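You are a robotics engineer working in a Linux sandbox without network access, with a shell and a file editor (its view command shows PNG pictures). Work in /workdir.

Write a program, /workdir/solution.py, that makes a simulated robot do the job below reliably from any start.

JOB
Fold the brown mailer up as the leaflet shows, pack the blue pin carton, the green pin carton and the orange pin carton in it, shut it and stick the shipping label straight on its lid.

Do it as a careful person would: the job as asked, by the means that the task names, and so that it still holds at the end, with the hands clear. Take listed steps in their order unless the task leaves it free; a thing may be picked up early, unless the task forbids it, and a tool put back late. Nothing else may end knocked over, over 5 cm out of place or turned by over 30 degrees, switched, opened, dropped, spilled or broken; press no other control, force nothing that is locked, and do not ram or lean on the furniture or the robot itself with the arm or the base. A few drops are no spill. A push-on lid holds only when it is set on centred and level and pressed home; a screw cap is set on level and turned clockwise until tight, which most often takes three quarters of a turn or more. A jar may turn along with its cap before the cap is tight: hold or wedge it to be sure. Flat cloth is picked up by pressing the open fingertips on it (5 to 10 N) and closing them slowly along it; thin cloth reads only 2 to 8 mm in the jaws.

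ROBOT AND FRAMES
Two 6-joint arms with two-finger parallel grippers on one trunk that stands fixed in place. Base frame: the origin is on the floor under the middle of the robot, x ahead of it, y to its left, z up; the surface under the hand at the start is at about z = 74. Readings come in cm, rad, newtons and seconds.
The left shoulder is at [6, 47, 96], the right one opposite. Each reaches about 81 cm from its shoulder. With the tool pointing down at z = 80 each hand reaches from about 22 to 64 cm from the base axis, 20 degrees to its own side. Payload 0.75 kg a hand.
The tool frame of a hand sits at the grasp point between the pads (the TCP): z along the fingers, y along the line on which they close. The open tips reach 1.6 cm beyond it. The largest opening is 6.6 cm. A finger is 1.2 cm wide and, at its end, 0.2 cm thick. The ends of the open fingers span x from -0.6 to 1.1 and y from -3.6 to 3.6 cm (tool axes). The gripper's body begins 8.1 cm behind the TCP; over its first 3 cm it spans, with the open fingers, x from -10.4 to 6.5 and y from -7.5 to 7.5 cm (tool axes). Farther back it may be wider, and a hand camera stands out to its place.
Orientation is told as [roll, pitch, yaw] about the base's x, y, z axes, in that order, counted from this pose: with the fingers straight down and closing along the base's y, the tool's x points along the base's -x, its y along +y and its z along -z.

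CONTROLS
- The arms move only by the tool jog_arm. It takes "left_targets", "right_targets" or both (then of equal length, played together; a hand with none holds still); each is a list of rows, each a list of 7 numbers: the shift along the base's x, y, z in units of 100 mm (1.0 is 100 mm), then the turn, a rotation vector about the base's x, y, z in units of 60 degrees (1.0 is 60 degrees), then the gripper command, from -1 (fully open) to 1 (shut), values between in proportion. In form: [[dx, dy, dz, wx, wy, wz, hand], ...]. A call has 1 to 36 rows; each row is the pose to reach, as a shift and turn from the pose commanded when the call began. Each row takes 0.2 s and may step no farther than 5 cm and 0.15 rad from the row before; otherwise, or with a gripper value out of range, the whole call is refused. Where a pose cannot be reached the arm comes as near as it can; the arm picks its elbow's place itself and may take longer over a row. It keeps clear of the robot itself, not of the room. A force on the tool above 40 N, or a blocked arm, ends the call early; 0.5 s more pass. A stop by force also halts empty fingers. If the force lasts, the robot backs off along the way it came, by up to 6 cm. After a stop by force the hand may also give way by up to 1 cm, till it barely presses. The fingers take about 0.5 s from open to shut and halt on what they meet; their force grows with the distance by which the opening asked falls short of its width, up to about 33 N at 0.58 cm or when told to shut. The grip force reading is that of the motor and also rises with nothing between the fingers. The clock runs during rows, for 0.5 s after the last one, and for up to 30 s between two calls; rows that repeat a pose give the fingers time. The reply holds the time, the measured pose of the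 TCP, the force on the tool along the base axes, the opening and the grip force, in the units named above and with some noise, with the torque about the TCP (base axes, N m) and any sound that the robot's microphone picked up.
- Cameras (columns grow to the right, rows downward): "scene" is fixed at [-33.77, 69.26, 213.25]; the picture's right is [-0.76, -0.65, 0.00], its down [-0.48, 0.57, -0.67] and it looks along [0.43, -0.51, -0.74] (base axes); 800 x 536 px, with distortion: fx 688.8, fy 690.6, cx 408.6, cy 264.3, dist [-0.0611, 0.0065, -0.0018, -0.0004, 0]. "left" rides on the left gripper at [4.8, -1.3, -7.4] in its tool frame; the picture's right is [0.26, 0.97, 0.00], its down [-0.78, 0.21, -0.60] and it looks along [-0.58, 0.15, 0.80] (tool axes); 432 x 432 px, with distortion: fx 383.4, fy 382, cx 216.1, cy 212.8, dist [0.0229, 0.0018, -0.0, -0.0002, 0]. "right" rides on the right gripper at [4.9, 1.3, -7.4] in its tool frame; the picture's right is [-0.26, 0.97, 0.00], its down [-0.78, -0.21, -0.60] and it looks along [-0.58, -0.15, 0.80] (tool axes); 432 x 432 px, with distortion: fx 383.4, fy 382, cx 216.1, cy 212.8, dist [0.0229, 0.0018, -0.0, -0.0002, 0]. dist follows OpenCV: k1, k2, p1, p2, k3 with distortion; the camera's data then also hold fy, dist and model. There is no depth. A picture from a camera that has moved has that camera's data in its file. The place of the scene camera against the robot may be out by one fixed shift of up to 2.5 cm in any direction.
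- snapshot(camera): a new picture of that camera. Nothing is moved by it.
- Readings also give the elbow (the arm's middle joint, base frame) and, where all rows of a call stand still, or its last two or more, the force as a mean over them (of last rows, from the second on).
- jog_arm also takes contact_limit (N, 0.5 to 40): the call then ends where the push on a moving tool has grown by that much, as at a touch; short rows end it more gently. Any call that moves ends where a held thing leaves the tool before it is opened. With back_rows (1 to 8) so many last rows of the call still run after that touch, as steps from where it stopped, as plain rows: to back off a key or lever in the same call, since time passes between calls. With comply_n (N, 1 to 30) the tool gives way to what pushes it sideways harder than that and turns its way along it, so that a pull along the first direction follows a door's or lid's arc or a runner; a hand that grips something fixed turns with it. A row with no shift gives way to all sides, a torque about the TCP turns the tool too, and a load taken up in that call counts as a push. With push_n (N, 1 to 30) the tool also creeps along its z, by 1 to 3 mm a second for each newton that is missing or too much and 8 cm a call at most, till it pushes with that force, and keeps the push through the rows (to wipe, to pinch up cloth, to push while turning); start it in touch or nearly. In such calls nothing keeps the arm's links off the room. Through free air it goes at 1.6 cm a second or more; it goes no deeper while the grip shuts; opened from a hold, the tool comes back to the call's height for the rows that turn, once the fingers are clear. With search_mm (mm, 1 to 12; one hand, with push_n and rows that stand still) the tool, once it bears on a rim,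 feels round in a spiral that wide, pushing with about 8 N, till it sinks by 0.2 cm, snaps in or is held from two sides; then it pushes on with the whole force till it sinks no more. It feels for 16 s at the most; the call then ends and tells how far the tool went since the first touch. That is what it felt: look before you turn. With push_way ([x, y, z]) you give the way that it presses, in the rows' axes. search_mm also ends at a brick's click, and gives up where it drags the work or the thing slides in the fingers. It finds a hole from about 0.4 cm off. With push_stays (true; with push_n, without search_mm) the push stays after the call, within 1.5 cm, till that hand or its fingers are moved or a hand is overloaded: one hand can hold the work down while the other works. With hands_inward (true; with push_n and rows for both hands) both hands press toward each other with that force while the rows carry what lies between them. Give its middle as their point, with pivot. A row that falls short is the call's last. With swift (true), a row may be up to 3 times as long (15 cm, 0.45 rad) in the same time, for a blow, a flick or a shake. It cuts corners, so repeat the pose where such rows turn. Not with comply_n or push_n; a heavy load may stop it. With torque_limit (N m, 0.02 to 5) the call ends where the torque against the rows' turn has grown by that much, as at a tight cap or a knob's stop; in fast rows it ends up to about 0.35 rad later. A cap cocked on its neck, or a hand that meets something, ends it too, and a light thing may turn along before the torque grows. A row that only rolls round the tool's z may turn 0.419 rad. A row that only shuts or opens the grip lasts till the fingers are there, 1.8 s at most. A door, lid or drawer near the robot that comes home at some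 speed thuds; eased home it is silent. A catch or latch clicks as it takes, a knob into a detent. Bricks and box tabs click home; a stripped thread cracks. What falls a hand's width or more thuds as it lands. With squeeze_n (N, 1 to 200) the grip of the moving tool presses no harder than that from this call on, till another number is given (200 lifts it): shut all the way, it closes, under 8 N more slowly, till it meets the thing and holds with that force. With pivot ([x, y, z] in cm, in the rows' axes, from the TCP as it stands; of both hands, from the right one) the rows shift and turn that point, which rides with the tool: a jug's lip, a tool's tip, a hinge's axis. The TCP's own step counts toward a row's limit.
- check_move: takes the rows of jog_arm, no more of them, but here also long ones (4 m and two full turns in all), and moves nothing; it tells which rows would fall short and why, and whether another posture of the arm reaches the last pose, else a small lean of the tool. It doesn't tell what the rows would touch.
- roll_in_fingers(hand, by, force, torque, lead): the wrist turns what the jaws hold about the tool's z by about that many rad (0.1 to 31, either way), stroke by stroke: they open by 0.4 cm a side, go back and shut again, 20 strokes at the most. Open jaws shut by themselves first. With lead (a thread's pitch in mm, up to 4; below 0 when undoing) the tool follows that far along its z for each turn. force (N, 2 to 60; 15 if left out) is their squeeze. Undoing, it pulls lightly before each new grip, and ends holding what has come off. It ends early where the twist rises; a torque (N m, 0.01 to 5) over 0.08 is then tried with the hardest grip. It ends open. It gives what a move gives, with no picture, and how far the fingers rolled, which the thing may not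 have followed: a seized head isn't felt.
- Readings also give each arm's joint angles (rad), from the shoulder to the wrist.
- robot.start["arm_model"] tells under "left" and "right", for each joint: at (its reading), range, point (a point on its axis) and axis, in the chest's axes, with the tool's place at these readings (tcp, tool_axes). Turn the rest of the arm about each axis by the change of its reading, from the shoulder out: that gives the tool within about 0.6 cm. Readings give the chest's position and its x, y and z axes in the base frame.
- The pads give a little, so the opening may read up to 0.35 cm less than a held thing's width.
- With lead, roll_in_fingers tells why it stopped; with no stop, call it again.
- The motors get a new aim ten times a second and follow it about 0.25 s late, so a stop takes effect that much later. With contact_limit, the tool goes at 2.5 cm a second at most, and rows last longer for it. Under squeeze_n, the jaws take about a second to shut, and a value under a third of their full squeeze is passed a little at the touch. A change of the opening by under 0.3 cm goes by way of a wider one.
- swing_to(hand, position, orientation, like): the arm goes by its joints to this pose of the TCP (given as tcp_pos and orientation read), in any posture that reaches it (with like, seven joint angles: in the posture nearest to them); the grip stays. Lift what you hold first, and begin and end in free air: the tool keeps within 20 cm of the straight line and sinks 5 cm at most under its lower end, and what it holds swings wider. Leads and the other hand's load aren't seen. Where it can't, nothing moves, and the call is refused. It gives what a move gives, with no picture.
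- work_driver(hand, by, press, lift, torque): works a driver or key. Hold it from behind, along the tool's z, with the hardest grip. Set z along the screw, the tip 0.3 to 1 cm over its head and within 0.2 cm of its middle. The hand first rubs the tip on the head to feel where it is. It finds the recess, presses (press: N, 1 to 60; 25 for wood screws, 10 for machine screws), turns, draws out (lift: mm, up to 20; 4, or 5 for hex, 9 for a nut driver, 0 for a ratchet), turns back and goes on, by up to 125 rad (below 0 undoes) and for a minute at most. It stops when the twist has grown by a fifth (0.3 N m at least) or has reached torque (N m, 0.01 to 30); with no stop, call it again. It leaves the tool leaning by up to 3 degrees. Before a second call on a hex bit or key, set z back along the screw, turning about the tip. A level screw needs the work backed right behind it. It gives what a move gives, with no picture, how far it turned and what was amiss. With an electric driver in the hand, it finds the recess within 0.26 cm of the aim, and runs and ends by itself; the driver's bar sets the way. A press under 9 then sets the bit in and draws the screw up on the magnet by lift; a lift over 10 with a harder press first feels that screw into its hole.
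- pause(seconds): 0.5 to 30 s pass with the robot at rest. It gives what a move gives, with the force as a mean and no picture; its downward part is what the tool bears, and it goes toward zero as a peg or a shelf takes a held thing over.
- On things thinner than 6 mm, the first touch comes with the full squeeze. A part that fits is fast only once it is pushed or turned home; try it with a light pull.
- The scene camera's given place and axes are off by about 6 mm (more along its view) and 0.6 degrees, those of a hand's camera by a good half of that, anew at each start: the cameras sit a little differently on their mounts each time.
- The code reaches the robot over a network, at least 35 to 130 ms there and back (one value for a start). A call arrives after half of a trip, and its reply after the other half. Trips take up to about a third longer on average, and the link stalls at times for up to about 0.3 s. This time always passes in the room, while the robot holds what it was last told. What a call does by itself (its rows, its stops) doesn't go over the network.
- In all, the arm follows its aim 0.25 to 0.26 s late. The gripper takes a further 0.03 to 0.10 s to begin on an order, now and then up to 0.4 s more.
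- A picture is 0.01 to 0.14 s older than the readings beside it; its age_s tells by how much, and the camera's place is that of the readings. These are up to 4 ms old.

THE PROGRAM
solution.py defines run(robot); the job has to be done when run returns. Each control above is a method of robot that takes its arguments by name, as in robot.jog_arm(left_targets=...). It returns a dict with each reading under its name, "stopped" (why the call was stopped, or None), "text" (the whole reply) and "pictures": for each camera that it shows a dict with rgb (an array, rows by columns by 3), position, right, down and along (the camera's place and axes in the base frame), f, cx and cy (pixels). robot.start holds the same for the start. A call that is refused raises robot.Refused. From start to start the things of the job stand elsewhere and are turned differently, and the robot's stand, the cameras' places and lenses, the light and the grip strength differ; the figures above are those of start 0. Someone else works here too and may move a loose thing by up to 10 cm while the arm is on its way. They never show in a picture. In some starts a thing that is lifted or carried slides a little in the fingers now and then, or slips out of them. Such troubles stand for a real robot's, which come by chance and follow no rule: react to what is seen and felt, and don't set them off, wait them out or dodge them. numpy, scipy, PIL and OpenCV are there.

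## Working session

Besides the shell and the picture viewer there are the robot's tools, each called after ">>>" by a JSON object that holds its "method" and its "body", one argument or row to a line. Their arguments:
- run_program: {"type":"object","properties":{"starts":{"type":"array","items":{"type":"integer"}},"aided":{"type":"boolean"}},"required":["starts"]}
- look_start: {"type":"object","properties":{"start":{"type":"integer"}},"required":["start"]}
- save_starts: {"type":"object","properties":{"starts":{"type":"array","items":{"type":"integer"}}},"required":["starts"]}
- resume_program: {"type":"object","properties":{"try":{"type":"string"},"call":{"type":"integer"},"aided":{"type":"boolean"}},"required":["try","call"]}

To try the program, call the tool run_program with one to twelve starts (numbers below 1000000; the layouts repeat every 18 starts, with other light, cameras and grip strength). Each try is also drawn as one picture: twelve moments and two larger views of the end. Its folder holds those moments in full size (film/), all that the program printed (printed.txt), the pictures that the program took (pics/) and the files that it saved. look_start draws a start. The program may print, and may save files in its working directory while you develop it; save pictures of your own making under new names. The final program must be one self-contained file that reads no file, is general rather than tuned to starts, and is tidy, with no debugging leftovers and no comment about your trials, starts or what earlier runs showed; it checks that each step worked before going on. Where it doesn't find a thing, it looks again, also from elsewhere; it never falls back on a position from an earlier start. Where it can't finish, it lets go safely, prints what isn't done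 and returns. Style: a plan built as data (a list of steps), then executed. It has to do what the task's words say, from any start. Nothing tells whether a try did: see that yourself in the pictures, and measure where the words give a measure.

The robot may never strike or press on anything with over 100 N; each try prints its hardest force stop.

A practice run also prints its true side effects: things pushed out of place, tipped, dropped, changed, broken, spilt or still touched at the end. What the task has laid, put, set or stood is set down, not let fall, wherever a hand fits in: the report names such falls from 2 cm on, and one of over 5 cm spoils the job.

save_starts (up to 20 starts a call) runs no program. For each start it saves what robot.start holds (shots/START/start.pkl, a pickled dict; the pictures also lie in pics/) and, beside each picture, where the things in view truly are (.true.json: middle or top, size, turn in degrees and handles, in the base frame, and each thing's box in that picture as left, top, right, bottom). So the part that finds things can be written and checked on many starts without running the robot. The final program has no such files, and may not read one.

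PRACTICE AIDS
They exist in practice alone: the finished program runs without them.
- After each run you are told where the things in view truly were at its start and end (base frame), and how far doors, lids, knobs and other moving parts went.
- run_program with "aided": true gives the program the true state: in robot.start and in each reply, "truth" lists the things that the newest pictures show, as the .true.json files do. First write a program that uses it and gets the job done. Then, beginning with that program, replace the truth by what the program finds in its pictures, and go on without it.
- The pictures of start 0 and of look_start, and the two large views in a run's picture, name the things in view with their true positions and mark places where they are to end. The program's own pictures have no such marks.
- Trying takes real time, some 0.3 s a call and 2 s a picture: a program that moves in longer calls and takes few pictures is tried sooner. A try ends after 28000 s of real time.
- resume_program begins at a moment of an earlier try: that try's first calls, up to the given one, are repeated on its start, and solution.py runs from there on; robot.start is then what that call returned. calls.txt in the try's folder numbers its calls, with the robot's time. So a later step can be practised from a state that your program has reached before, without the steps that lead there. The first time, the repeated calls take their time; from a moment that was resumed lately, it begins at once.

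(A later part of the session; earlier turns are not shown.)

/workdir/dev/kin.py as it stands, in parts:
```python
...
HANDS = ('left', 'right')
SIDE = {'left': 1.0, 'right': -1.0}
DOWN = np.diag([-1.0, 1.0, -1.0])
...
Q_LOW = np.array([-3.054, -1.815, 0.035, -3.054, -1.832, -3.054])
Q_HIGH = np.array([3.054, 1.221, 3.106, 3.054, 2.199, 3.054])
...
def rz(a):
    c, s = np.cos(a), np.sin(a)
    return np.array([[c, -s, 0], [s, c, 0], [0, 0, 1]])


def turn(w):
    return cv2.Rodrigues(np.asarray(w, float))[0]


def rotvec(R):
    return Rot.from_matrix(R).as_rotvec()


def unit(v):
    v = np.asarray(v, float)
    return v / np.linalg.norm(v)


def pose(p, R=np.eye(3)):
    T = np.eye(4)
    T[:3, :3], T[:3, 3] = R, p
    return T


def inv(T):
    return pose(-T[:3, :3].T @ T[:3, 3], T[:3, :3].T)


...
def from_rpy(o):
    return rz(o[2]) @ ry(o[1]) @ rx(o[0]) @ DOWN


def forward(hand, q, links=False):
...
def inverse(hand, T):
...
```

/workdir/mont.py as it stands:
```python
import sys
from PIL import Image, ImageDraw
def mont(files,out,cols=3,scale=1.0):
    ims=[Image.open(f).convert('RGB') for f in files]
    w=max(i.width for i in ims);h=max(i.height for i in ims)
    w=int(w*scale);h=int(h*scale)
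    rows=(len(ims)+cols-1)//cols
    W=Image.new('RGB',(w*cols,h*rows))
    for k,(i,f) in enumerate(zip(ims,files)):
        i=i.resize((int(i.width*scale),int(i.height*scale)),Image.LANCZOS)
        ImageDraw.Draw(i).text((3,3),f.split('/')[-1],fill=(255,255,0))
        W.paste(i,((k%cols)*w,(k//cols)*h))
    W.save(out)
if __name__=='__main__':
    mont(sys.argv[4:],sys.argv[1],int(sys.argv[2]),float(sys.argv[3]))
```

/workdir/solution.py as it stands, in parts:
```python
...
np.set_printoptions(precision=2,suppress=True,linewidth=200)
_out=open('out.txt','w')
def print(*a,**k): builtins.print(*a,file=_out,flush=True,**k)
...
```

View /workdir/pics/a.png

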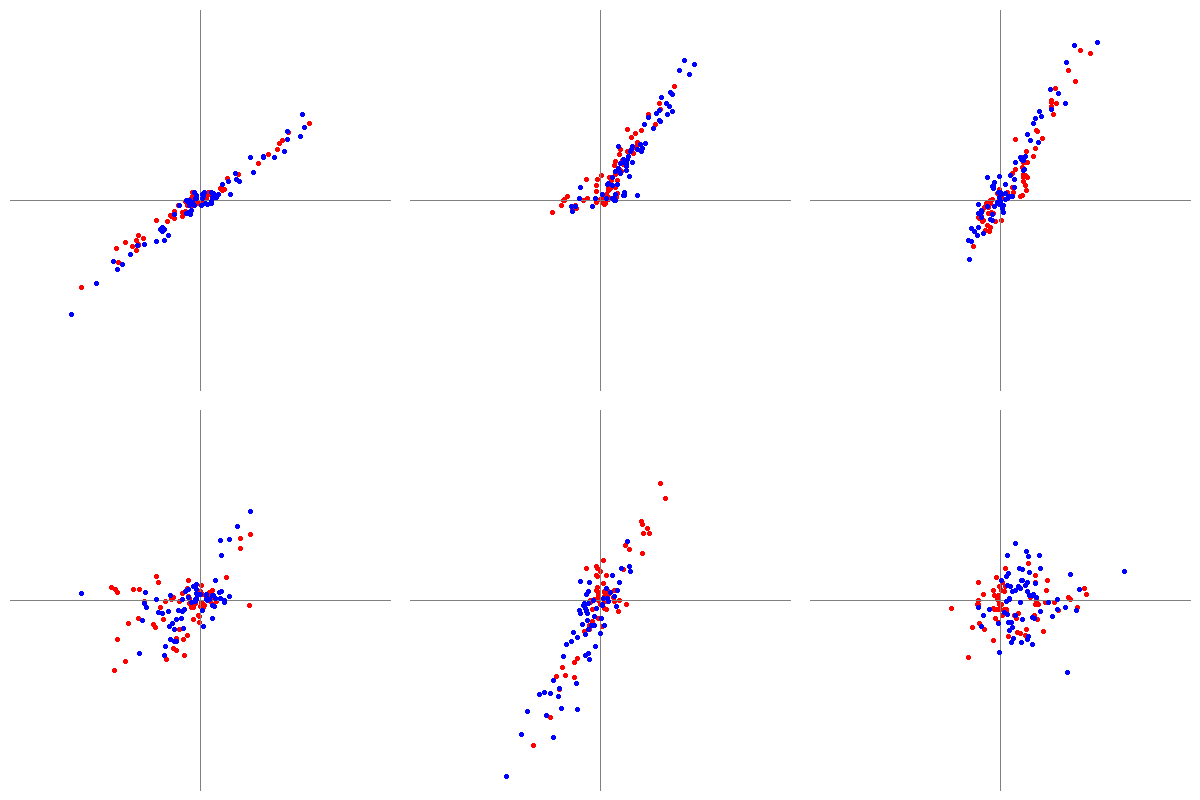

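```bash
cd /workdir/dev; cat > core2.py <<'EOF'
import pickle, builtins
np.set_printoptions(precision=2,suppress=True,linewidth=200)
_out=open('out.txt','w')
def print(*a,**k): builtins.print(*a,file=_out,flush=True,**k)
KP=np.array([75.,265,227,70,108,15])
DEAD=np.radians([0.3,0.55,0.4,0.17,0.1,0.33])
OFF={'right':np.radians([-1.2,0.5,-1.0,3.2,-0.7,1.2]),'left':np.radians([0,-0.6,1.2,0,-1.0,-1.0])}
UP=np.array([0,0,1.]); ZERO=np.zeros(3)
def jac(h,q):
    T=forward(h,q); J=np.zeros((6,6))
    for j in range(6):
        d=np.zeros(6);d[j]=1e-5;U=forward(h,q+d); J[:3,j]=(U[:3,3]-T[:3,3])/1e-3; W=U[:3,:3]@T[:3,:3].T; J[3:,j]=np.array([W[2,1],W[0,2],W[1,0]])/1e-5
    return J
def sag(h,q,J):
    T,sh,el,wr=forward(h,q,True); c=T[:3,3]-T[:3,2]*10
    t=np.array([np.cross(c-o,[0,0,7.0])@J[3:,j]/100 for j,o in enumerate([sh,sh,el,wr,wr,wr])])*[1,1,1.4,1.1,0.75,1]
    t[1]+=np.cross(el-sh,[0,0,5.5])@J[3:,1]/100
    return t/[55.,265,250,65,130,15]
def between(A,B,t):
    return pose(A[:3,3]+t*(B[:3,3]-A[:3,3]),turn(t*rotvec(B[:3,:3]@A[:3,:3].T))@A[:3,:3])
def tool(z,y):
    z=unit(z); y=unit(np.asarray(y,float)-z*np.dot(y,z)); return np.c_[np.cross(y,z),y,z]
def W(T=None,F=None,w=None): return (T,F,w)
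class Rig:
    def __init__(s,robot):
        s.robot=robot; s.log=[]; s.read(robot.start)
        s.bias={h:np.zeros(6) for h in HANDS}
        s.aim={h:s.at[h].copy() for h in HANDS}
        s.load={h:np.zeros(3) for h in HANDS}
        s.width={h:min(robot.start[h+'_grip_width'],6.6) for h in HANDS}
        s.cmd={h:pose(forward(h,s.q[h]+sag(h,s.q[h],jac(h,s.q[h])))[:3,3],DOWN) for h in HANDS}
        s.log.append(('start',None,robot.start))
    def dump(s,name): pickle.dump((len(s.log)-1,s.bias,s.aim,s.load,s.width,s.cmd),open(name+'.pkl','wb'))
    def read(s,r):
        s.last=r
        s.raw={h:pose(r[h+'_tcp_pos'],from_rpy(r[h+'_orientation'])) for h in HANDS}
        s.q={h:inverse(h,s.raw[h]) for h in HANDS}
        s.at={h:forward(h,s.q[h]+OFF[h]) for h in HANDS}
        s.force={h:np.array(r[h+'_ft_force']) for h in HANDS}
    def go(s,step=3.0,ang=0.1,hold=0,opts={},**paths):
        paths={h:[(w,None,None) if isinstance(w,np.ndarray) else w for w in (p if isinstance(p,list) else [p])] for h,p in paths.items()}
        n=max(map(len,paths.values())); rows={h:[] for h in HANDS}; prev={h:(s.aim[h],s.load[h],s.width[h]) for h in HANDS}
        for i in range(n):
            nxt={h:tuple(a if b is None else np.asarray(b,float) for a,b in zip(prev[h],paths[h][i] if i<len(paths.get(h,[])) else (None,)*3)) for h in HANDS}
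            k=max(int(max(np.linalg.norm(nxt[h][0][:3,3]-prev[h][0][:3,3])/step,np.linalg.norm(rotvec(nxt[h][0][:3,:3]@prev[h][0][:3,:3].T))/ang,np.linalg.norm(nxt[h][1]-prev[h][1])/6)-1e-9)+1 for h in HANDS)
            for h in HANDS:
                a,b=prev[h],nxt[h]
                rows[h]+=[(between(a[0],b[0],t),a[1]+t*(b[1]-a[1]),a[2]+t*(b[2]-a[2])) for t in np.arange(1,k+1)/k]
            prev=nxt
        for h in HANDS:
            rows[h]+=[rows[h][-1]]*hold
            q0=s.q[h]+OFF[h]; out=[]; play=np.zeros(6); F0=s.load[h]
            for T,F,w in rows[h]:
                q=inverse(h,T)
                if q is None or (q<Q_LOW).any() or (q>Q_HIGH).any(): raise Exception(f'unreachable {h} {T[:3,3]} {q}')
                J=jac(h,q)
                if h in paths: play=np.clip(play+3*(q-q0)+J[:3].T@(F-F0)/KP,-DEAD,DEAD)
                q0,F0=q,F
                out.append((forward(h,q-OFF[h]+play+sag(h,q,J)+s.bias[h]+J[:3].T@F/KP),float(np.clip(1-w/3.3,-1,1))))
            rows[h]=out; s.aim[h],s.load[h],s.width[h]=prev[h]
        for a in range(0,len(rows['left']),36):
            kw={h+'_targets':[[float(x) for x in np.r_[(T[:3,3]-s.cmd[h][:3,3])/10,rotvec(T[:3,:3]@s.cmd[h][:3,:3].T)/np.radians(60),w]] for T,w in rows[h][a:a+36]] for h in rows}
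            r=s.robot.jog_arm(**kw,**opts); s.read(r)
            for h in rows: s.cmd[h]=rows[h][a:a+36][-1][0]
            s.log.append(('jog',{h:s.cmd[h].copy() for h in HANDS},r))
            extra=[l for l in r['text'].split('\n') if not l.startswith(('left_','right_','chest','clock','left joints','right joints','stops so'))]
            if extra: print('   !',len(s.log)-1,extra)
            if r['stopped'] or any('out of reach' in k for k in r):
                for h in rows: s.cmd[h]=s.raw[h].copy(); s.aim[h]=s.at[h].copy(); s.load[h]=np.zeros(3)
                return False
        return True
    def settle(s,*hs,n=2,tol=0.12):
        for i in range(n):
            hs=[h for h in hs if np.linalg.norm(s.at[h][:3,3]-s.aim[h][:3,3])>tol]
            if not hs: break
            for h in hs: s.bias[h]+=0.6*(inverse(h,s.aim[h])-OFF[h]-s.q[h])
            s.go(**{h:s.aim[h] for h in hs})
    def snap(s,c):
        r=s.robot.snapshot(camera=c); s.last=dict(s.last,**r); s.log.append(('snap',{h:s.cmd[h].copy() for h in HANDS},s.last)); return r['pictures'][c]
    def show(s,h,tag=''):
        print(f'[{len(s.log)-1}]',tag,h[0],'err',s.at[h][:3,3]-s.aim[h][:3,3],'F',s.force[h],'w',s.last[h+'_grip_width'],end='')
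    def save(s): pickle.dump(s.log,open('log.pkl','wb'))
CAM={'left':pose([4.87,-1.3,-7.36],np.array([[0.256,-0.776,-0.577],[0.967,0.206,0.153],[0,-0.597,0.802]])),
     'right':pose([4.87,1.27,-7.44],np.array([[-0.256,-0.776,-0.577],[0.967,-0.206,-0.153],[0,-0.597,0.802]]))}
for _h in CAM: CAM[_h][:3,:3]=Rot.from_matrix(CAM[_h][:3,:3]).as_matrix()
def look(h,eye,at,down):
    z=unit(np.array(at,float)-eye); y=unit(np.array(down,float)-z*np.dot(down,z))
    return pose(eye,np.c_[np.cross(y,z),y,z])@inv(CAM[h])
TIP=np.array([0.25,0,1.6])
def tip(p,R,off=TIP): return pose(np.asarray(p,float)-R@off,R)
def lifted(T,dz): return pose(T[:3,3]+[0,0,dz],T[:3,:3])
SHORT={'front wall':'F','back wall':'B','lid':'Lid','tuck flap':'T'}
for _s in('left','right'):
    for _n,_k in(('outer wall','o'),('wall top','t'),('inner wall','i'),('front ear','fe'),('back ear','be'),('lid wing','w')): SHORT[_s+' '+_n]=_s[0].upper()+_k
def truth(g):
    return {t['name']:t for t in g.last.get('truth',[])}
def state(g,tag=''):
    t=truth(g); m=t.get('brown mailer')
    print('  S',tag,m and (m['centre'],m['yaw']+90,m['tilt']),' '.join(f"{k}={t['brown mailer '+n]['now']:.0f}" for n,k in SHORT.items() if 'brown mailer '+n in t and abs(t['brown mailer '+n]['now'])>0.5))
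def boxpose(g):
    m=truth(g)['brown mailer']; return pose([m['centre'][0],m['centre'][1],74.0],rz(np.radians(m['yaw']+90)))
def both(f): return {h:f(h,SIDE[h]) for h in HANDS}
def run(robot):
    g=Rig(robot)
    try: body(g)
    finally: g.save()
EOF
cat > p1.py <<'EOF'
def press(g,h,T,F=18):
    g.go(**{h:lifted(T,6)}); g.go(**{h:lifted(T,0.6)},step=1.5); g.settle(h,n=1,tol=0.3)
    g.go(**{h:W(T,[0,0,-6])},step=0.4); g.go(**{h:W(g.at[h],[0,0,-F])})
def edgelift(g,h,holder,B,hinge,out,L,stages,F=11,lean=0.0,tilt0=10,follow=0.4,flip=1,release=True):
    hinge=np.array(hinge,float); out=np.array(out,float); ax=np.cross(out,UP); Bm=B[:3,:3]
    R=lambda a: turn(-ax*np.radians(tilt0+follow*min(a,90)))@tool(-UP+lean*ax,out*flip)
    off=TIP+[0.6*np.sign(lean)*np.sign(R(0)[2,0]*-np.sign(lean)) if lean else 0,-0.2*flip,0]
    shift=np.zeros(3)
    P=lambda r,z,a=0: B@tip(hinge+shift+out*r+UP*z,R(a),off)
    sh=lambda t:(g.show(h,t),state(g))
    g.go(**{h:P(L+0.9,6)}); g.go(**{h:P(L+0.9,0.6)},step=1.5); g.settle(h,n=1,tol=0.2)
    g.go(**{h:W(P(L+0.9,0),[0,0,-7])},step=0.4); sh('land')
    here=lambda: (inv(B)@g.at[h]@np.r_[off,1])[:3]-hinge
    shift[2]=here()[2]; o=Bm@out; N=g.load[holder]*[0,0,1]
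    g.go(**{h:W(P(L,0),-F*o-5*UP),holder:W(None,N+0.6*F*o)},step=0.3); sh('edge')
    shift+=out*(here()@out-L)
    g.go(**{h:W(P(L,0),-F*o-1.5*UP)}); sh(f'load {shift}')
    shift+=out*((here()-shift)@out-L)
    a0=0
    for a in stages:
        path=[];hp=[]
        for b in np.linspace(a0,a,int(np.ceil((a-a0)/5))+1)[1:]:
            t=np.radians(b); d=out*np.cos(t)+UP*np.sin(t); n=np.cross(ax,d)
            path.append(W(P(L*np.cos(t)+0.1*np.sin(t),0.1+L*np.sin(t)-0.1*np.cos(t),b),Bm@(-F*d+2*n))); hp.append(W(None,N+0.6*F*o*max(np.cos(t),0)))
        g.go(**{h:path,holder:hp},step=1,ang=0.12); a0=a; p=here()-shift; sh(f'{a} est {np.degrees(np.arctan2(p[2],p@out)):.0f} r {np.hypot(p[2],p@out):.2f}')
    if release:
        g.go(**{h:W(P((L+2)*np.cos(t),(L+2)*np.sin(t)+1,a),ZERO)},step=1); sh('off')
        g.go(**{h:P(L,L+6)}); state(g)
EOF
cat > e7.py <<'EOF'
def body(g):
    g.go(left=W(pose([34,30,95],DOWN),w=0),right=W(pose([36,-30,95],DOWN),w=0))
    g.snap('scene'); B=boxpose(g)
    Rl=tool([0,-0.5,-1],[0,1,0])
    for u,vh,L,st,lean in ((8.8,10.49,5.24,(15,35,60),0),(-8.5,10.49,5.24,(15,45,80),0),(19.4,9.7,6.35,(15,60,90,115,136),0.25),(0,18.45,7.55,(15,60,90,120,150),0)):
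        press(g,'left',B@tip([u,7,0.3],Rl))
        edgelift(g,'right','left',B,[u,-vh,0],[0,-1,0],L,st,flip=-1,lean=-lean)
        g.go(left=W(lifted(g.aim['left'],6),ZERO)); g.snap('scene'); state(g); B=boxpose(g)
    g.go(left=pose([34,35,95],DOWN),right=pose([36,-35,95],DOWN))
    g.read(g.robot.pause(seconds=10)); g.snap('scene'); state(g)
EOF
cat kin.py core2.py p1.py e7.py > ../solution.py; cat > chk.py <<'EOF'
from kin import *
exec(open('core2.py').read().replace("open('out.txt','w')","__import__('sys').stdout"))
out=np.array([0,-1.,0]); ax=np.cross(out,UP); print(ax)
for a in(0,10,40): print(turn(-ax*np.radians(a))@tool(-UP-0.25*ax,-out))
EOF
python3 chk.py
```

```text
[-1.  0.  0.]
[[-0.97  0.    0.24]
 [ 0.    1.    0.  ]
 [-0.24  0.   -0.97]]
[[-0.97  0.    0.24]
 [ 0.04  0.98  0.17]
 [-0.24  0.17 -0.96]]
[[-0.97  0.    0.24]
 [ 0.16  0.77  0.62]
 [-0.19  0.64 -0.74]]
```

>>> {"method": "run_program", "body": {
  "starts": [7],
  "aided": true
}}

```text
start 7: the program ran to its end; ended at 118 s after 77 calls; force stops 0; side effects: none; picture: runs/010_start7/film.png
truly, at the start (base frame, cm): brown mailer middle [34.5, -1.0, 74.1], turned -88.0 degrees; blue pin carton middle [51.0, 28.6, 74.8], turned -180.0 degrees; brown mailer inside top [34.9, -1.0, 74.3], turned -88.0 degrees; green pin carton middle [52.8, 21.8, 74.8], turned -9.0 degrees; orange pin carton middle [55.2, 35.8, 74.8], turned -17.0 degrees; shipping label middle [43.1, -52.7, 81.5], turned -108.0 degrees; brown mailer right outer wall middle [35.1, -15.5, 74.1], turned to -0.0 degrees (shut 90.0, open 0.0); brown mailer left inner wall middle [33.7, 21.4, 74.1], turned to 0.0 degrees (shut 90.0, open 0.0); brown mailer right front ear middle [25.8, -14.4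, 74.1], turned to -0.0 degrees (shut 90.0, open 0.0); brown mailer left wall top middle [33.8, 17.5, 74.1], turned to 0.0 degrees (shut 90.0, open 0.0); brown mailer right wall top middle [35.2, -19.5, 74.1], turned to 0.0 degrees (shut 90.0, open 0.0); brown mailer front wall middle [25.2, -1.4, 74.1], turned to -0.0 degrees (shut 90.0, open 0.0); brown mailer right back ear middle [44.2, -13.7, 74.1], turned to 0.0 degrees (shut 90.0, open 0.0); brown mailer left outer wall middle [34.0, 13.5, 74.1], turned to -0.0 degrees (shut 90.0, open 0.0); brown mailer back wall middle [43.8, -0.7, 74.1], turned to -0.0 degrees (shut 90.0, open 0.0); brown mailer left back ear middle [43.2, 12.3, 74.1], turned to 0.0 degrees (shut 90.0, open 0.0)
truly, at the end (base frame, cm): brown mailer middle [33.5, -0.1, 74.2], turned -87.0 degrees; blue pin carton middle [51.0, 28.6, 74.8], turned -180.0 degrees; brown mailer inside top [33.9, 0.0, 74.3], turned -87.0 degrees; green pin carton middle [52.8, 21.8, 74.8], turned -9.0 degrees; orange pin carton middle [55.2, 35.8, 74.8], turned -17.0 degrees; shipping label middle [43.1, -52.7, 81.5], turned -108.0 degrees; brown mailer right inner wall middle [34.5, -19.7, 77.7], turned to 74.7 degrees (shut 90.0, open 0.0); brown mailer left inner wall middle [32.5, 22.3, 74.2], turned to -0.0 degrees (shut 90.0, open 0.0); brown mailer right wall top middle [34.4, -18.5, 74.2], turned to 1.1 degrees (shut 90.0, open 0.0); brown mailer left wall top middle [32.7, 18.4, 74.2], turned to 0.0 degrees (shut 90.0, open 0.0); label feeder middle [45.6, -53.5, 77.7], turned -108.0 degrees; brown mailer right outer wall middle [34.2, -14.5, 74.2], turned to 0.0 degrees (shut 90.0, open 0.0); brown mailer left outer wall middle [32.8, 14.4, 74.2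], turned to 0.0 degrees (shut 90.0, open 0.0); brown mailer left back ear middle [42.1, 13.4, 74.2], turned to 0.1 degrees (shut 90.0, open 0.0); brown mailer right back ear middle [43.3, -12.3, 75.3], turned to 27.4 degrees (shut 90.0, open 0.0); brown mailer right front ear middle [25.0, -13.5, 74.3], turned to 3.1 degrees (shut 90.0, open 0.0)
truly, parts that move: brown mailer right outer wall turns from 90 (shut) to 0 (open) degrees: -0 at the start, -0 to 0.7 on the way, 0 at the end; brown mailer left inner wall turns from 90 (shut) to 0 (open) degrees: 0 at the start, 0 to 0 on the way, -0 at the end; brown mailer right front ear turns from 90 (shut) to 0 (open) degrees: -0 at the start, -0.1 to 11.3 on the way, 3.1 at the end; brown mailer left wall top turns from 90 (shut) to 0 (open) degrees: 0 at the start, 0 to 0 on the way, 0 at the end; brown mailer right wall top turns from 90 (shut) to 0 (open) degrees: 0 at the start, 0 to 12.1 on the way, 1.1 at the end; brown mailer front wall turns from 90 (shut) to 0 (open) degrees: -0 at the start, -0 to 0.1 on the way, 0.1 at the end; brown mailer right back ear turns from 90 (shut) to 0 (open) degrees: 0 at the start, 0 to 61.5 on the way, 27.4 at the end; brown mailer left outer wall turns from 90 (shut) to 0 (open) degrees: -0 at the start, -0 to 0.1 on the way, 0 at the end
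```

```bash
cd /workdir; cat $(ls -d runs/* | tail -1)/out.txt | cut -c1-220
```

```text
[9] land r err [-0.18 -0.09 -0.05] F [-2.2 -3.7 11.1] w 0.0  S  ([34.6, -1.1, 74.2], 2.0, 0) 
[10] edge r err [-0.2   0.03 -0.02] F [ -3.5 -16.    9.4] w 0.0  S  ([34.6, -1.1, 74.2], 2.0, 0) 
[11] load [ 0.    0.03 -0.05] r err [-0.2   0.   -0.03] F [ -4.4 -12.7   2.7] w 0.0  S  ([34.6, -1.1, 74.2], 2.0, 0) 
[12] 15 est 9 r 5.21 r err [-0.16 -0.06 -0.57] F [ 4.5 -8.2 -2.1] w 0.0  S  ([34.6, -1.1, 74.2], 2.0, 0) Rbe=9
[13] 35 est 31 r 5.27 r err [-0.13 -0.14 -0.29] F [ 3.4 -9.   3.9] w 0.0  S  ([34.6, -1.1, 74.2], 2.0, 0) Rbe=30
[14] 60 est 62 r 5.39 r err [-0.06  0.2   0.19] F [ 2.  -3.9  7.9] w 0.0  S  ([34.6, -1.1, 74.2], 2.0, 0) Rbe=62
[15] off r err [ 0.11  0.06 -0.15] F [ 3.8  3.1 -2.7] w 0.0  S  ([34.6, -1.1, 74.2], 2.0, 0) Rbe=28
  S  ([34.6, -1.1, 74.2], 2.0, 0) Rbe=28
  S  ([34.3, -0.9, 74.2], 2.0, 0) Rbe=28
[26] land r err [-0.09 -0.09 -0.08] F [ 0.  -1.4 12.8] w 0.0  S  ([34.4, -1.0, 74.2], 2.0, 0) 
[27] edge r err [-0.25  0.14  0.01] F [ -0.6 -15.1   9. ] w 0.0  S  ([34.4, -1.0, 74.2], 2.0, 0) 
[28] load [ 0.    0.15 -0.08] r err [-0.24  0.02  0.  ] F [ -1.  -14.9   3.5] w 0.0  S  ([34.4, -1.0, 74.2], 2.0, 0) 
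[29] 15 est 12 r 5.04 r err [-0.21  0.15 -0.34] F [ 1.6 -7.9 -1.4] w 0.0  S  ([34.4, -0.8, 74.2], 2.0, 0) Rfe=11
[30] 45 est 52 r 4.68 r err [-0.71  0.89 -0.03] F [ 2.5  3.2 -1.6] w 0.0  S  ([34.4, -0.9, 74.2], 2.0, 0) Rfe=3
[31] 80 est 75 r 4.45 r err [-0.64 -0.14 -0.92] F [-0.6  0.8  1.5] w 0.0  S  ([34.4, -0.9, 74.2], 2.0, 0) Rfe=3
[32] off r err [ 0.05  0.19 -0.1 ] F [-0.8 -0.5 -2.5] w 0.0  S  ([34.4, -0.9, 74.2], 2.0, 0) Rfe=3
  S  ([34.4, -0.9, 74.2], 2.0, 0) Rfe=3
  S  ([34.1, -0.6, 74.2], 2.0, 0) Rfe=3
[44] land r err [-0.21 -0.09 -0.04] F [-4.7 -3.6 13.7] w 0.0  S  ([34.1, -0.6, 74.2], 2.0, 0) Rbe=28
[45] edge r err [-0.09 -0.04 -0.05] F [ -6.9 -16.4  10. ] w 0.0  S  ([34.1, -0.6, 74.2], 2.0, 0) Rbe=28
[46] load [ 0.   -0.04 -0.04] r err [-0.09  0.04 -0.05] F [ -3.5 -12.7  -0.2] w 0.0  S  ([34.1, -0.6, 74.2], 2.0, 0) Rbe=28
[47] 15 est 10 r 6.30 r err [-0.09 -0.03 -0.59] F [ 5.3 -8.  -1.4] w 0.0  S  ([34.1, -0.5, 74.2], 2.0, 0) Rbe=28 Rw=10
[48] 60 est 65 r 6.52 r err [-0.04  0.55  0.38] F [ 5.4 -2.3  4. ] w 0.0  S  ([34.1, -0.5, 74.2], 2.0, 0) Rbe=28 Rw=64
[49] 90 est 86 r 4.56 r err [-0.67 -0.19 -1.88] F [ 0.1 -0.5  1.6] w 0.0  S  ([34.1, -0.5, 74.2], 2.0, 0) Rbe=28 Rw=87
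[50] 115 est 103 r 3.76 r err [ 0.16 -1.69 -2.21] F [-5.4 -4.5  2.4] w 0.0  S  ([34.1, -0.5, 74.2], 2.0, 0) Rbe=28 Rw=105
[51] 136 est 123 r 3.17 r err [ 1.08 -2.7  -1.91] F [-5.3 -3.7  4. ] w 0.0  S  ([34.1, -0.5, 74.2], 2.0, 0) Rbe=28 Rw=128
[52] off r err [-0.29  0.13 -0.58] F [-0.8  0.1 -2.2] w 0.0  S  ([34.1, -0.5, 74.2], 2.0, 0) Rbe=28 Rw=70
  S  ([34.1, -0.5, 74.2], 2.0, 0) Rbe=28 Rw=66
  S  ([33.8, -0.4, 74.2], 3.0, 0) Rbe=28 Rw=66
[63] land r err [-0.08 -0.03  0.02] F [-3.  -2.8 14.1] w 0.0  S  ([33.8, -0.4, 74.1], 3.0, 0) Rfe=3
[64] edge r err [-0.15  0.27 -0.  ] F [ -1.5 -10.7   9.1] w 0.0  S  ([33.8, -0.4, 74.1], 3.0, 0) Rfe=3
[65] load [0.   0.28 0.02] r err [-0.14  0.   -0.01] F [ -1.9 -11.9  -0.1] w 0.0  S  ([33.8, -0.4, 74.1], 3.0, 0) Rfe=3
[66] 15 est 14 r 7.53 r err [-0.11  0.02 -0.11] F [  2.6 -10.9   0. ] w 0.0  S  ([33.8, -0.4, 74.1], 3.0, 0) Rt=7 Ri=8 Rfe=3
[67] 60 est 62 r 7.63 r err [-0.06  0.24  0.13] F [ 1.9 -1.5  2.8] w 0.0  S  ([33.8, -0.4, 74.1], 3.0, 0) Rt=12 Ri=51 Rfe=3
[68] 90 est 87 r 7.03 r err [-0.34 -0.28 -0.61] F [-0.5 -2.6  1.6] w 0.0  S  ([33.8, -0.4, 74.1], 3.0, 0) Ro=1 Rt=9 Ri=82 Rfe=3 Rbe=28
[69] 120 est 116 r 6.11 r err [-0.18 -1.01 -1.16] F [-3.2 -2.2  2.3] w 0.0  S  ([33.8, -0.4, 74.1], 3.0, 0) Rt=9 Ri=113 Rfe=3 Rbe=28
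[70] 150 est 149 r 5.69 r err [ 0.4  -1.57 -1.  ] F [-2.3 -1.7  1.7] w 0.0  S  ([33.8, -0.4, 74.1], 3.0, 0) Rt=8 Ri=147 Rfe=3 Rbe=28
[71] off r err [-0.32  0.06  0.03] F [-1.  -0.4 -1.9] w 0.0  S  ([33.8, -0.4, 74.1], 3.0, 0) Rt=1 Ri=78 Rfe=3 Rbe=27
  S  ([33.8, -0.4, 74.1], 3.0, 0) Rt=1 Ri=75
  S  ([33.5, -0.1, 74.2], 3.0, 0) Rt=1 Ri=75
  S  ([33.5, -0.1, 74.2], 3.0, 0) Rt=1 Ri=75 Rfe=3 Rbe=27
```

```bash
cd /workdir; head -5 runs/010_start7/calls.txt | cut -c1-200; tail -4 runs/010_start7/calls.txt | cut -c1-200; python3 -c "
import pickle
l=pickle.load(open('runs/010_start7/log.pkl','rb')); print(len(l),[k for k,_,_ in l[:4]],[k for k,_,_ in l[-4:]])
for t in l[-1][2]['truth']: print(t)
"; ls -la runs/010_start7 runs/010_start7/film
```

```text
1 2.4 s jog_arm
2 2.5 s snapshot
3 5.3 s jog_arm
4 6.7 s jog_arm
5 7.8 s jog_arm
74 104.2 s snapshot
75 107.1 s jog_arm
76 117.7 s pause
77 117.8 s snapshot
77 ['start', 'jog', 'snap', 'jog'] ['jog', 'snap', 'jog', 'snap']
{'name': 'brown mailer', 'centre': [33.5, -0.1, 74.2], 'size': [21.6, 11.3, 0.3], 'yaw': -87.0, 'tilt': 0, 'foot_top_z': [74.0, 74.3]}
{'name': 'blue pin carton', 'centre': [51.0, 28.6, 74.8], 'size': [15.6, 3.0, 1.6], 'yaw': -180.0, 'tilt': 0, 'foot_top_z': [74.0, 75.6]}
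{'name': 'brown mailer inside', 'top': [33.9, 0.0, 74.3], 'size': [17.2, 8.6], 'yaw': -87.0}
{'name': 'green pin carton', 'centre': [52.8, 21.8, 74.8], 'size': [15.6, 3.0, 1.6], 'yaw': -9.0, 'tilt': 0, 'foot_top_z': [74.0, 75.6]}
{'name': 'orange pin carton', 'centre': [55.2, 35.8, 74.8], 'size': [15.6, 3.0, 1.6], 'yaw': -17.0, 'tilt': 0, 'foot_top_z': [74.0, 75.6]}
{'name': 'shipping label', 'centre': [43.1, -52.7, 81.5], 'size': [7.6, 11.4, 0.0], 'yaw': -108.0, 'tilt': 0, 'foot_top_z': [81.4, 81.6]}
{'name': 'brown mailer right inner wall', 'centre': [34.5, -19.7, 77.7], 'handles': [[34.5, -20.4, 80.4]], 'moves': 'turns', 'axis': [-1.0, -0.05, 0.0], 'pivot': [34.4, -18.8, 74.2], 'now': 74.7, 'shut_open': [90.0, 0.0]}
{'name': 'brown mailer left inner wall', 'centre': [32.5, 22.3, 74.2], 'handles': [[32.3, 25.2, 74.2]], 'moves': 'turns', 'axis': [1.0, 0.05, 0.0], 'pivot': [32.6, 18.7, 74.2], 'now': -0.0, 'shut_open': [90.0, 0.0]}
{'name': 'brown mailer right wall top', 'centre': [34.4, -18.5, 74.2], 'moves': 'turns', 'axis': [-1.0, -0.05, 0.0], 'pivot': [34.4, -18.2, 74.2], 'now': 1.1, 'shut_open': [90.0, 0.0]}
{'name': 'brown mailer left wall top', 'centre': [32.7, 18.4, 74.2], 'moves': 'turns', 'axis': [1.0, 0.05, 0.0], 'pivot': [32.7, 18.1, 74.2], 'now': 0.0, 'shut_open': [90.0, 0.0]}
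{'name': 'label feeder', 'centre': [45.6, -53.5, 77.7], 'size': [12.0, 11.8, 7.5], 'yaw': -108.0, 'tilt': 0, 'foot_top_z': [74.0, 81.5]}
{'name': 'brown mailer right outer wall', 'centre': [34.2, -14.5, 74.2], 'moves': 'turns', 'axis': [-1.0, -0.05, 0.0], 'pivot': [34.0, -10.9, 74.2], 'now': 0.0, 'shut_open': [90.0, 0.0]}
{'name': 'brown mailer left outer wall', 'centre': [32.8, 14.4, 74.2], 'moves': 'turns', 'axis': [1.0, 0.05, 0.0], 'pivot': [33.0, 10.8, 74.2], 'now': 0.0, 'shut_open': [90.0, 0.0]}
{'name': 'brown mailer left back ear', 'centre': [42.1, 13.4, 74.2], 'handles': [[41.6, 15.3, 74.2]], 'moves': 'turns', 'axis': [1.0, 0.05, 0.0], 'pivot': [42.4, 10.9, 74.2], 'now': 0.1, 'shut_open': [90.0, 0.0]}
{'name': 'brown mailer right back ear', 'centre': [43.3, -12.3, 75.3], 'handles': [[43.0, -14.1, 76.2]], 'moves': 'turns', 'axis': [-1.0, -0.05, 0.0], 'pivot': [43.4, -10.1, 74.2], 'now': 27.4, 'shut_open': [90.0, 0.0]}
{'name': 'brown mailer right front ear', 'centre': [25.0, -13.5, 74.3], 'handles': [[25.5, -15.4, 74.4]], 'moves': 'turns', 'axis': [-1.0, -0.05, 0.0], 'pivot': [24.7, -11.0, 74.2], 'now': 3.1, 'shut_open': [90.0, 0.0]}
runs/010_start7:
total 11516
drwxr-xr-x  4 agent agent     4096 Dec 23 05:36 .
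drwxr-xr-x 12 agent agent     4096 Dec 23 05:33 ..
-rw-r--r--  1 agent agent     1382 Jan  1  1970 calls.txt
drwxr-xr-x  2 agent agent     4096 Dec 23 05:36 film
-rw-r--r--  1 agent agent  1216048 Jan  1  1970 film.png
-rw-r--r--  1 agent agent 10537238 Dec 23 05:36 log.pkl
-rw-r--r--  1 agent agent     4024 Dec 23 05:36 out.txt
drwxr-xr-x  2 agent agent     4096 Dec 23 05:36 pics
-rw-r--r--  1 agent agent        0 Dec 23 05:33 printed.txt
-rw-r--r--  1 agent agent    11351 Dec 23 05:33 solution.py

runs/010_start7/film:
total 2800
drwxr-xr-x 2 agent agent   4096 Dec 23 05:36 .
drwxr-xr-x 4 agent agent   4096 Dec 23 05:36 ..
-rw-r--r-- 1 agent agent 245388 Jan  1  1970 00_0s.png
-rw-r--r-- 1 agent agent 234143 Jan  1  1970 01_8s.png
-rw-r--r-- 1 agent agent 233963 Jan  1  1970 02_20s.png
-rw-r--r-- 1 agent agent 231256 Jan  1  1970 03_35s.png
-rw-r--r-- 1 agent agent 230794 Jan  1  1970 04_46s.png
-rw-r--r-- 1 agent agent 233885 Jan  1  1970 05_53s.png
-rw-r--r-- 1 agent agent 235484 Jan  1  1970 06_64s.png
-rw-r--r-- 1 agent agent 234600 Jan  1  1970 07_76s.png
-rw-r--r-- 1 agent agent 234236 Jan  1  1970 08_82s.png
-rw-r--r-- 1 agent agent 231564 Jan  1  1970 09_100s.png
-rw-r--r-- 1 agent agent 235580 Jan  1  1970 10_118s.png
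-rw-r--r-- 1 agent agent 246878 Jan  1  1970 11_118s.png
```

View /workdir/runs/010_start7/film.png

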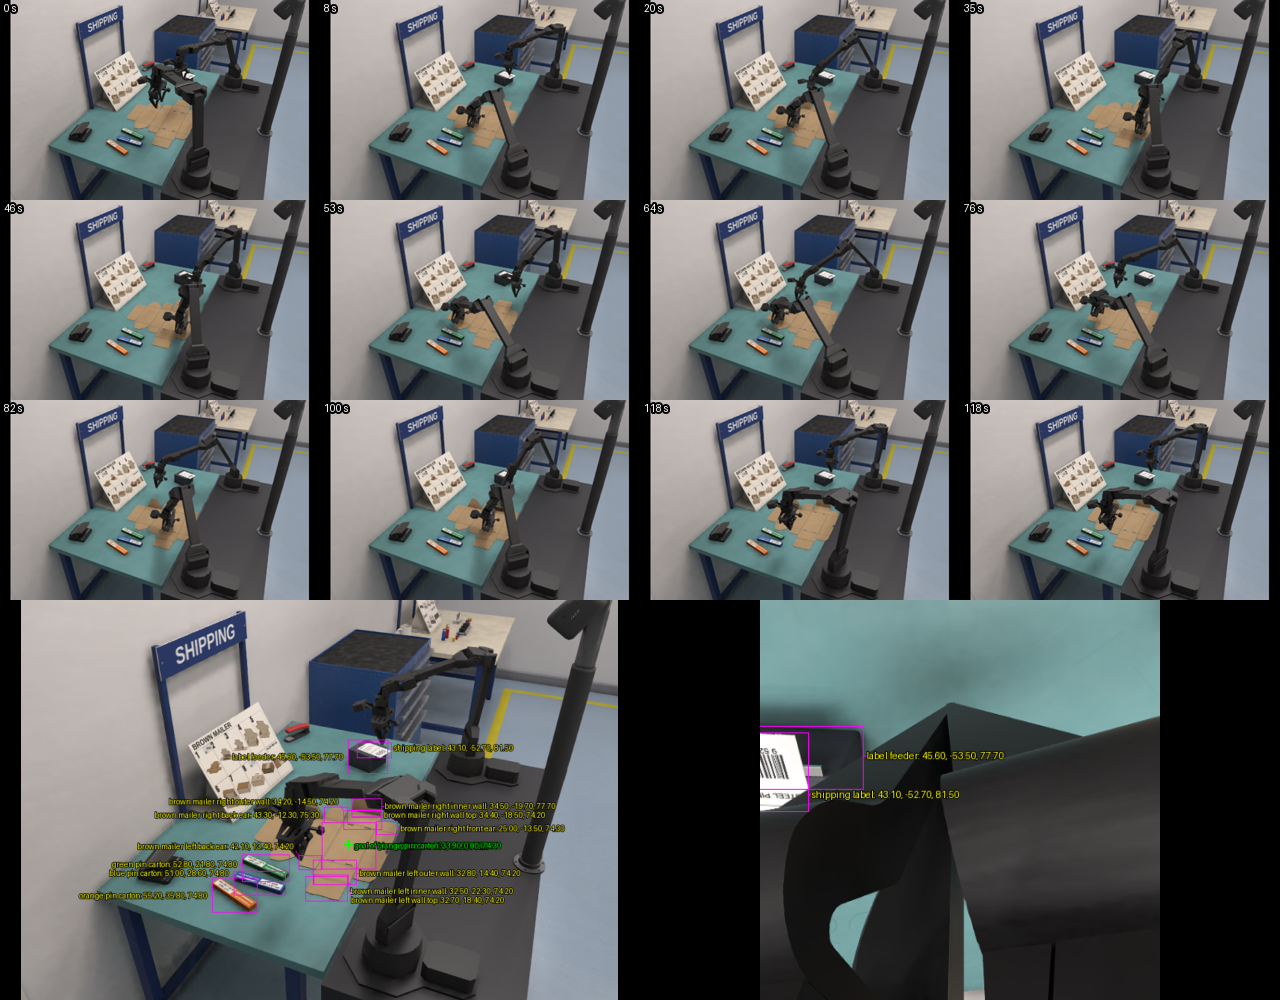

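```bash
cd /workdir/dev; python3 - <<'EOF'
s=open('core2.py').read()
s=s.replace("""    def dump(s,name): pickle.dump((len(s.log)-1,s.bias,s.aim,s.load,s.width,s.cmd),open(name+'.pkl','wb'))
""","""        s.marks={}; s.base=0; s.ctx={}
        if RESUME: s.base,s.bias,s.aim,s.load,s.width,s.cmd,s.ctx=pickle.loads(RESUME[1])
    def mark(s,name):
        s.marks[name]=pickle.dumps((s.base+len(s.log)-1,s.bias,s.aim,s.load,s.width,s.cmd,s.ctx)); pickle.dump(s.marks,open('marks.pkl','wb'))
        print('==',name,'call',s.base+len(s.log)-1,'t',s.last['clock'])
    def pause(s,t):
        r=s.robot.pause(seconds=t); s.read(r); s.log.append(('pause',None,r))
""")
s=s.replace("""    try: body(g)
""","""    try:
        names=[f.__name__ if not isinstance(f,tuple) else '_'.join([f[0].__name__]+[str(a) for a in f[1:]]) for f in PLAN]
        for n,f in list(zip(names,PLAN))[names.index(RESUME[2]) if RESUME else 0:]:
            g.mark(n); f[0](g,*f[1:]) if isinstance(f,tuple) else f(g)
        g.mark('end')
    except Exception:
        import traceback; print(traceback.format_exc()[-900:])
""")
open('core2.py','w').write(s)
EOF
cat > mk.py <<'EOF'
import sys,pickle,glob
a=sys.argv[1:]; res=None
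if '@' in a:
    i=a.index('@'); t,m=a[i+1],a[i+2]; first=a[i+3] if len(a)>i+3 else m; a=a[:i]
    d=glob.glob(f'/workdir/runs/{t}*')[0]; M=pickle.load(open(d+'/marks.pkl','rb')); res=(m,M[m],first)
    print('try',d.split('/')[-1],'call',pickle.loads(M[m])[0])
open('/workdir/solution.py','w').write(f'RESUME={res!r}\n'+''.join(open(f).read() for f in a))
EOF
python3 - <<'EOF'
import pickle,sys
sys.path.insert(0,'/workdir/dev')
from kin import *
l=pickle.load(open('/workdir/runs/010_start7/log.pkl','rb'))
c=l[-1][1]
z=lambda n:{h:np.zeros(n) for h in HANDS}
pickle.dump({'end':pickle.dumps((77,z(6),{'left':pose([34,35,95],DOWN),'right':pose([36,-35,95],DOWN)},z(3),{h:0. for h in HANDS},c,{}))},open('/workdir/runs/010_start7/marks.pkl','wb'))
EOF
cat > e8.py <<'EOF'
def a(g):
    g.snap('scene'); B=boxpose(g)
    press(g,'left',B@tip([0,2,0.3],tool([0,-0.6,-1],[0,1,0])),12)
    R=tool([0,0.4,-1],[0,1,0]); r=5.5
    P=lambda a,r=5.5,H=np.array([0,-18.8,0.15]): B@tip(H+[0,-r*np.cos(np.radians(a))-0.3*np.sin(np.radians(a)),r*np.sin(np.radians(a))-0.3*np.cos(np.radians(a))],R)
    g.go(right=lifted(P(50),8)); g.go(right=P(50))
    for wait in (0,0,15,0,30):
        g.go(right=[P(a) for a in range(60,171,10)]+[W(P(176),[0,0,-6])],step=1.5); g.show('right'); state(g)
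        if wait: g.pause(wait); state(g)
        g.go(right=[W(P(a),ZERO) for a in range(170,49,-10)],step=1.5); state(g,f'wait {wait}'); g.pause(3); state(g)
    for t in (10,30): g.pause(t); state(g,'rest')
    g.go(right=lifted(P(50),8)); R=tool([0,-0.0,-1],[0,1,0])
    P=lambda a,r=5.5,H=np.array([0,-18.8,0.15]): B@tip(H+[0,-r*np.cos(np.radians(a))+0.4*np.sin(np.radians(a)),r*np.sin(np.radians(a))+0.3*np.cos(np.radians(a))],R)
    g.go(right=lifted(P(140),6)); g.go(right=P(140))
    for a in (75,60,45,20,0):
        g.go(right=[P(b) for b in np.linspace(130,a,10)],step=1.5); g.show('right'); state(g)
        g.go(right=[P(b) for b in np.linspace(a,130,10)],step=1.5); state(g,'  back')
PLAN=[a]
EOF
python3 mk.py kin.py core2.py p1.py e8.py @ 010 end a
```

```text
try 010_start7 call 77
```

>>> {"method": "resume_program", "body": {
  "try": "010_start7",
  "call": 77,
  "aided": true
}}

```text
start 7: the program ran to its end; ended at 297 s after 39 calls; force stops 0; side effects: mailer is still touched; picture: runs/011_start7/film.png
truly, at the start (base frame, cm): brown mailer middle [34.5, -1.0, 74.1], turned -88.0 degrees; blue pin carton middle [51.0, 28.6, 74.8], turned -180.0 degrees; brown mailer inside top [34.9, -1.0, 74.3], turned -88.0 degrees; green pin carton middle [52.8, 21.8, 74.8], turned -9.0 degrees; orange pin carton middle [55.2, 35.8, 74.8], turned -17.0 degrees; shipping label middle [43.1, -52.7, 81.5], turned -108.0 degrees; brown mailer right outer wall middle [35.1, -15.5, 74.1], turned to -0.0 degrees (shut 90.0, open 0.0); brown mailer left inner wall middle [33.7, 21.4, 74.1], turned to 0.0 degrees (shut 90.0, open 0.0); brown mailer right front ear middle [25.8, -14.4, 74.1], turned to -0.0 degrees (shut 90.0, open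 0.0); brown mailer left wall top middle [33.8, 17.5, 74.1], turned to 0.0 degrees (shut 90.0, open 0.0); brown mailer right wall top middle [35.2, -19.5, 74.1], turned to 0.0 degrees (shut 90.0, open 0.0); brown mailer front wall middle [25.2, -1.4, 74.1], turned to -0.0 degrees (shut 90.0, open 0.0); brown mailer right back ear middle [44.2, -13.7, 74.1], turned to 0.0 degrees (shut 90.0, open 0.0); brown mailer left outer wall middle [34.0, 13.5, 74.1], turned to -0.0 degrees (shut 90.0, open 0.0); brown mailer back wall middle [43.8, -0.7, 74.1], turned to -0.0 degrees (shut 90.0, open 0.0); brown mailer left back ear middle [43.2, 12.3, 74.1], turned to 0.0 degrees (shut 90.0, open 0.0)
truly, at the end (base frame, cm): brown mailer middle [33.5, -0.1, 74.1], turned -87.0 degrees; blue pin carton middle [51.0, 28.6, 74.8], turned -180.0 degrees; green pin carton middle [52.8, 21.8, 74.8], turned -9.0 degrees; orange pin carton middle [55.2, 35.8, 74.8], turned -17.0 degrees; shipping label middle [43.1, -52.7, 81.5], turned -108.0 degrees; brown mailer right outer wall middle [34.2, -14.6, 74.1], turned to 0.0 degrees (shut 90.0, open 0.0); brown mailer right wall top middle [34.4, -18.5, 74.2], turned to 8.6 degrees (shut 90.0, open 0.0); brown mailer right inner wall middle [34.6, -21.8, 76.3], turned to 25.1 degrees (shut 90.0, open 0.0); brown mailer back wall middle [42.8, 0.4, 74.1], turned to 0.0 degrees (shut 90.0, open 0.0); brown mailer front wall middle [24.3, -0.5, 74.2], turned to 0.1 degrees (shut 90.0, open 0.0); brown mailer right front ear middle [25.0, -13.5, 74.3], turned to 3.3 degrees (shut 90.0, open 0.0); brown mailer right back ear middle [43.3, -12.4, 75.3], turned to 27.3 degrees (shut 90.0, open 0.0); brown mailer left outer wall middle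 [32.8, 14.4, 74.1], turned to 0.0 degrees (shut 90.0, open 0.0); brown mailer left back ear middle [42.1, 13.4, 74.2], turned to 0.1 degrees (shut 90.0, open 0.0); brown mailer left front ear middle [23.8, 12.5, 74.2], turned to 0.0 degrees (shut 90.0, open 0.0); brown mailer left wall top middle [32.7, 18.4, 74.2], turned to -0.0 degrees (shut 90.0, open 0.0)
truly, parts that move: brown mailer right outer wall turns from 90 (shut) to 0 (open) degrees: -0 at the start, -0 to 0.7 on the way, 0 at the end; brown mailer left inner wall turns from 90 (shut) to 0 (open) degrees: 0 at the start, 0 to 0 on the way, -0 at the end; brown mailer right front ear turns from 90 (shut) to 0 (open) degrees: -0 at the start, -0.1 to 11.3 on the way, 3.3 at the end; brown mailer left wall top turns from 90 (shut) to 0 (open) degrees: 0 at the start, 0 to 0 on the way, -0 at the end; brown mailer right wall top turns from 90 (shut) to 0 (open) degrees: 0 at the start, 0 to 25.9 on the way, 8.6 at the end; brown mailer front wall turns from 90 (shut) to 0 (open) degrees: -0 at the start, -0 to 0.1 on the way, 0.1 at the end; brown mailer right back ear turns from 90 (shut) to 0 (open) degrees: 0 at the start, 0 to 61.5 on the way, 27.3 at the end; brown mailer left outer wall turns from 90 (shut) to 0 (open) degrees: -0 at the start, -0 to 0.1 on the way, 0 at the end
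```

```bash
cd /workdir; cat $(ls -d runs/* | tail -1)/out.txt | cut -c1-220
```

```text
== a call 77 t 117.8
[8]  r err [ 0.05 -0.12 -0.31] F [-0.4 -0.5  3.6] w 0.0  S  ([33.5, -0.1, 74.1], 3.0, 0) Rt=26 Ri=154 Rfe=3 Rbe=27
  S wait 0 ([33.5, -0.1, 74.1], 3.0, 0) Rt=9 Ri=82 Rfe=3 Rbe=27
  S  ([33.5, -0.1, 74.1], 3.0, 0) Rt=9 Ri=82 Rfe=3 Rbe=27
[11]  r err [ 0.03 -0.15 -0.27] F [-0.1 -1.6  3. ] w 0.0  S  ([33.5, -0.1, 74.1], 3.0, 0) Rt=25 Ri=154 Rfe=3 Rbe=27
  S wait 0 ([33.5, -0.1, 74.1], 3.0, 0) Rt=10 Ri=86 Rfe=3 Rbe=27
  S  ([33.5, -0.1, 74.1], 3.0, 0) Rt=10 Ri=86 Rfe=3 Rbe=27
[14]  r err [-0.03 -0.12 -0.22] F [-1.3 -1.3  4.2] w 0.0  S  ([33.5, -0.1, 74.1], 3.0, 0) Rt=25 Ri=154 Rfe=3 Rbe=27
  S  ([33.5, -0.1, 74.1], 3.0, 0) Rt=26 Ri=154 Rfe=3 Rbe=27
  S wait 15 ([33.5, -0.1, 74.1], 3.0, 0) Rt=13 Ri=92 Rfe=3 Rbe=27
  S  ([33.5, -0.1, 74.1], 3.0, 0) Rt=13 Ri=92 Rfe=3 Rbe=27
[18]  r err [-0.06 -0.2  -0.26] F [-0.6 -2.4  3.5] w 0.0  S  ([33.5, -0.1, 74.1], 3.0, 0) Rt=25 Ri=154 Rfe=3 Rbe=27
  S wait 0 ([33.5, -0.1, 74.1], 3.0, 0) Rt=13 Ri=92 Rfe=3 Rbe=27
  S  ([33.5, -0.1, 74.1], 3.0, 0) Rt=13 Ri=92 Rfe=3 Rbe=27
[21]  r err [-0.12 -0.28 -0.22] F [-0.5 -2.   3.6] w 0.0  S  ([33.5, -0.1, 74.1], 3.0, 0) Rt=25 Ri=154 Rfe=3 Rbe=27
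  S  ([33.5, -0.1, 74.1], 3.0, 0) Rt=26 Ri=154 Rfe=3 Rbe=27
  S wait 30 ([33.5, -0.1, 74.1], 3.0, 0) Rt=13 Ri=92 Rfe=3 Rbe=27
  S  ([33.5, -0.1, 74.1], 3.0, 0) Rt=13 Ri=92 Rfe=3 Rbe=27
  S rest ([33.5, -0.1, 74.1], 3.0, 0) Rt=13 Ri=92 Rfe=3 Rbe=27
  S rest ([33.5, -0.1, 74.1], 3.0, 0) Rt=13 Ri=92 Rfe=3 Rbe=27
[30]  r err [ 0.03  0.09 -0.01] F [ 2.5  3.3 -1.7] w 0.0  S  ([33.5, -0.1, 74.1], 3.0, 0) Rt=8 Ri=65 Rfe=3 Rbe=27
  S   back ([33.5, -0.1, 74.1], 3.0, 0) Rt=9 Ri=74 Rfe=3 Rbe=27
[32]  r err [ 0.03 -0.04 -0.2 ] F [ 3.2  3.4 -1.1] w 0.0  S  ([33.5, -0.1, 74.1], 3.0, 0) Rt=7 Ri=51 Rfe=3 Rbe=27
  S   back ([33.5, -0.1, 74.1], 3.0, 0) Rt=9 Ri=74 Rfe=3 Rbe=27
[34]  r err [-0.06 -0.05 -0.12] F [ 1.4  1.9 -0.3] w 0.0  S  ([33.5, -0.1, 74.1], 3.0, 0) Rt=5 Ri=38 Rfe=3 Rbe=27
  S   back ([33.5, -0.1, 74.1], 3.0, 0) Rt=9 Ri=67 Rfe=3 Rbe=27
[36]  r err [-0.05  0.11  0.  ] F [0.7 1.4 1.4] w 0.0  S  ([33.5, -0.1, 74.1], 3.0, 0) Rt=5 Ri=16 Rfe=3 Rbe=27
  S   back ([33.5, -0.1, 74.1], 3.0, 0) Rt=9 Ri=44 Rfe=3 Rbe=27
[38]  r err [ 0.08 -0.03  0.06] F [0.5 1.1 1.8] w 0.0  S  ([33.5, -0.1, 74.1], 3.0, 0) Rt=5 Ri=-2 Rfe=3 Rbe=27
  S   back ([33.5, -0.1, 74.1], 3.0, 0) Rt=9 Ri=25 Rfe=3 Rbe=27
== end call 116 t 296.5
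```

```bash
cd /workdir; ls runs/002_start7/pics runs/003_start7/pics | grep png | tr '\n' ' '; python3 mont.py pics/a.png 5 0.7 $(ls runs/003_start7/pics/*.png | head -15)
```

```text
000_left.png 000_right.png 000_scene.png 003_right.png 006_right.png 008_right.png 010_right.png 011_scene.png 013_right.png 015_right.png 000_left.png 000_right.png 000_scene.png 005_left.png 007_left.png 008_right.png 012_left.png 015_left.png 016_right.png 019_left.png 022_left.png 024_left.png 026_left.png 027_right.png 101_right.png 104_right.png 106_right.png 108_right.png 111_right.png 113_right.png 116_right.png 118_right.png 122_left.png 124_left.png 127_left.png 129_left.png 131_left.png 134_left.png 136_left.png 139_left.png 141_scene.png 
```

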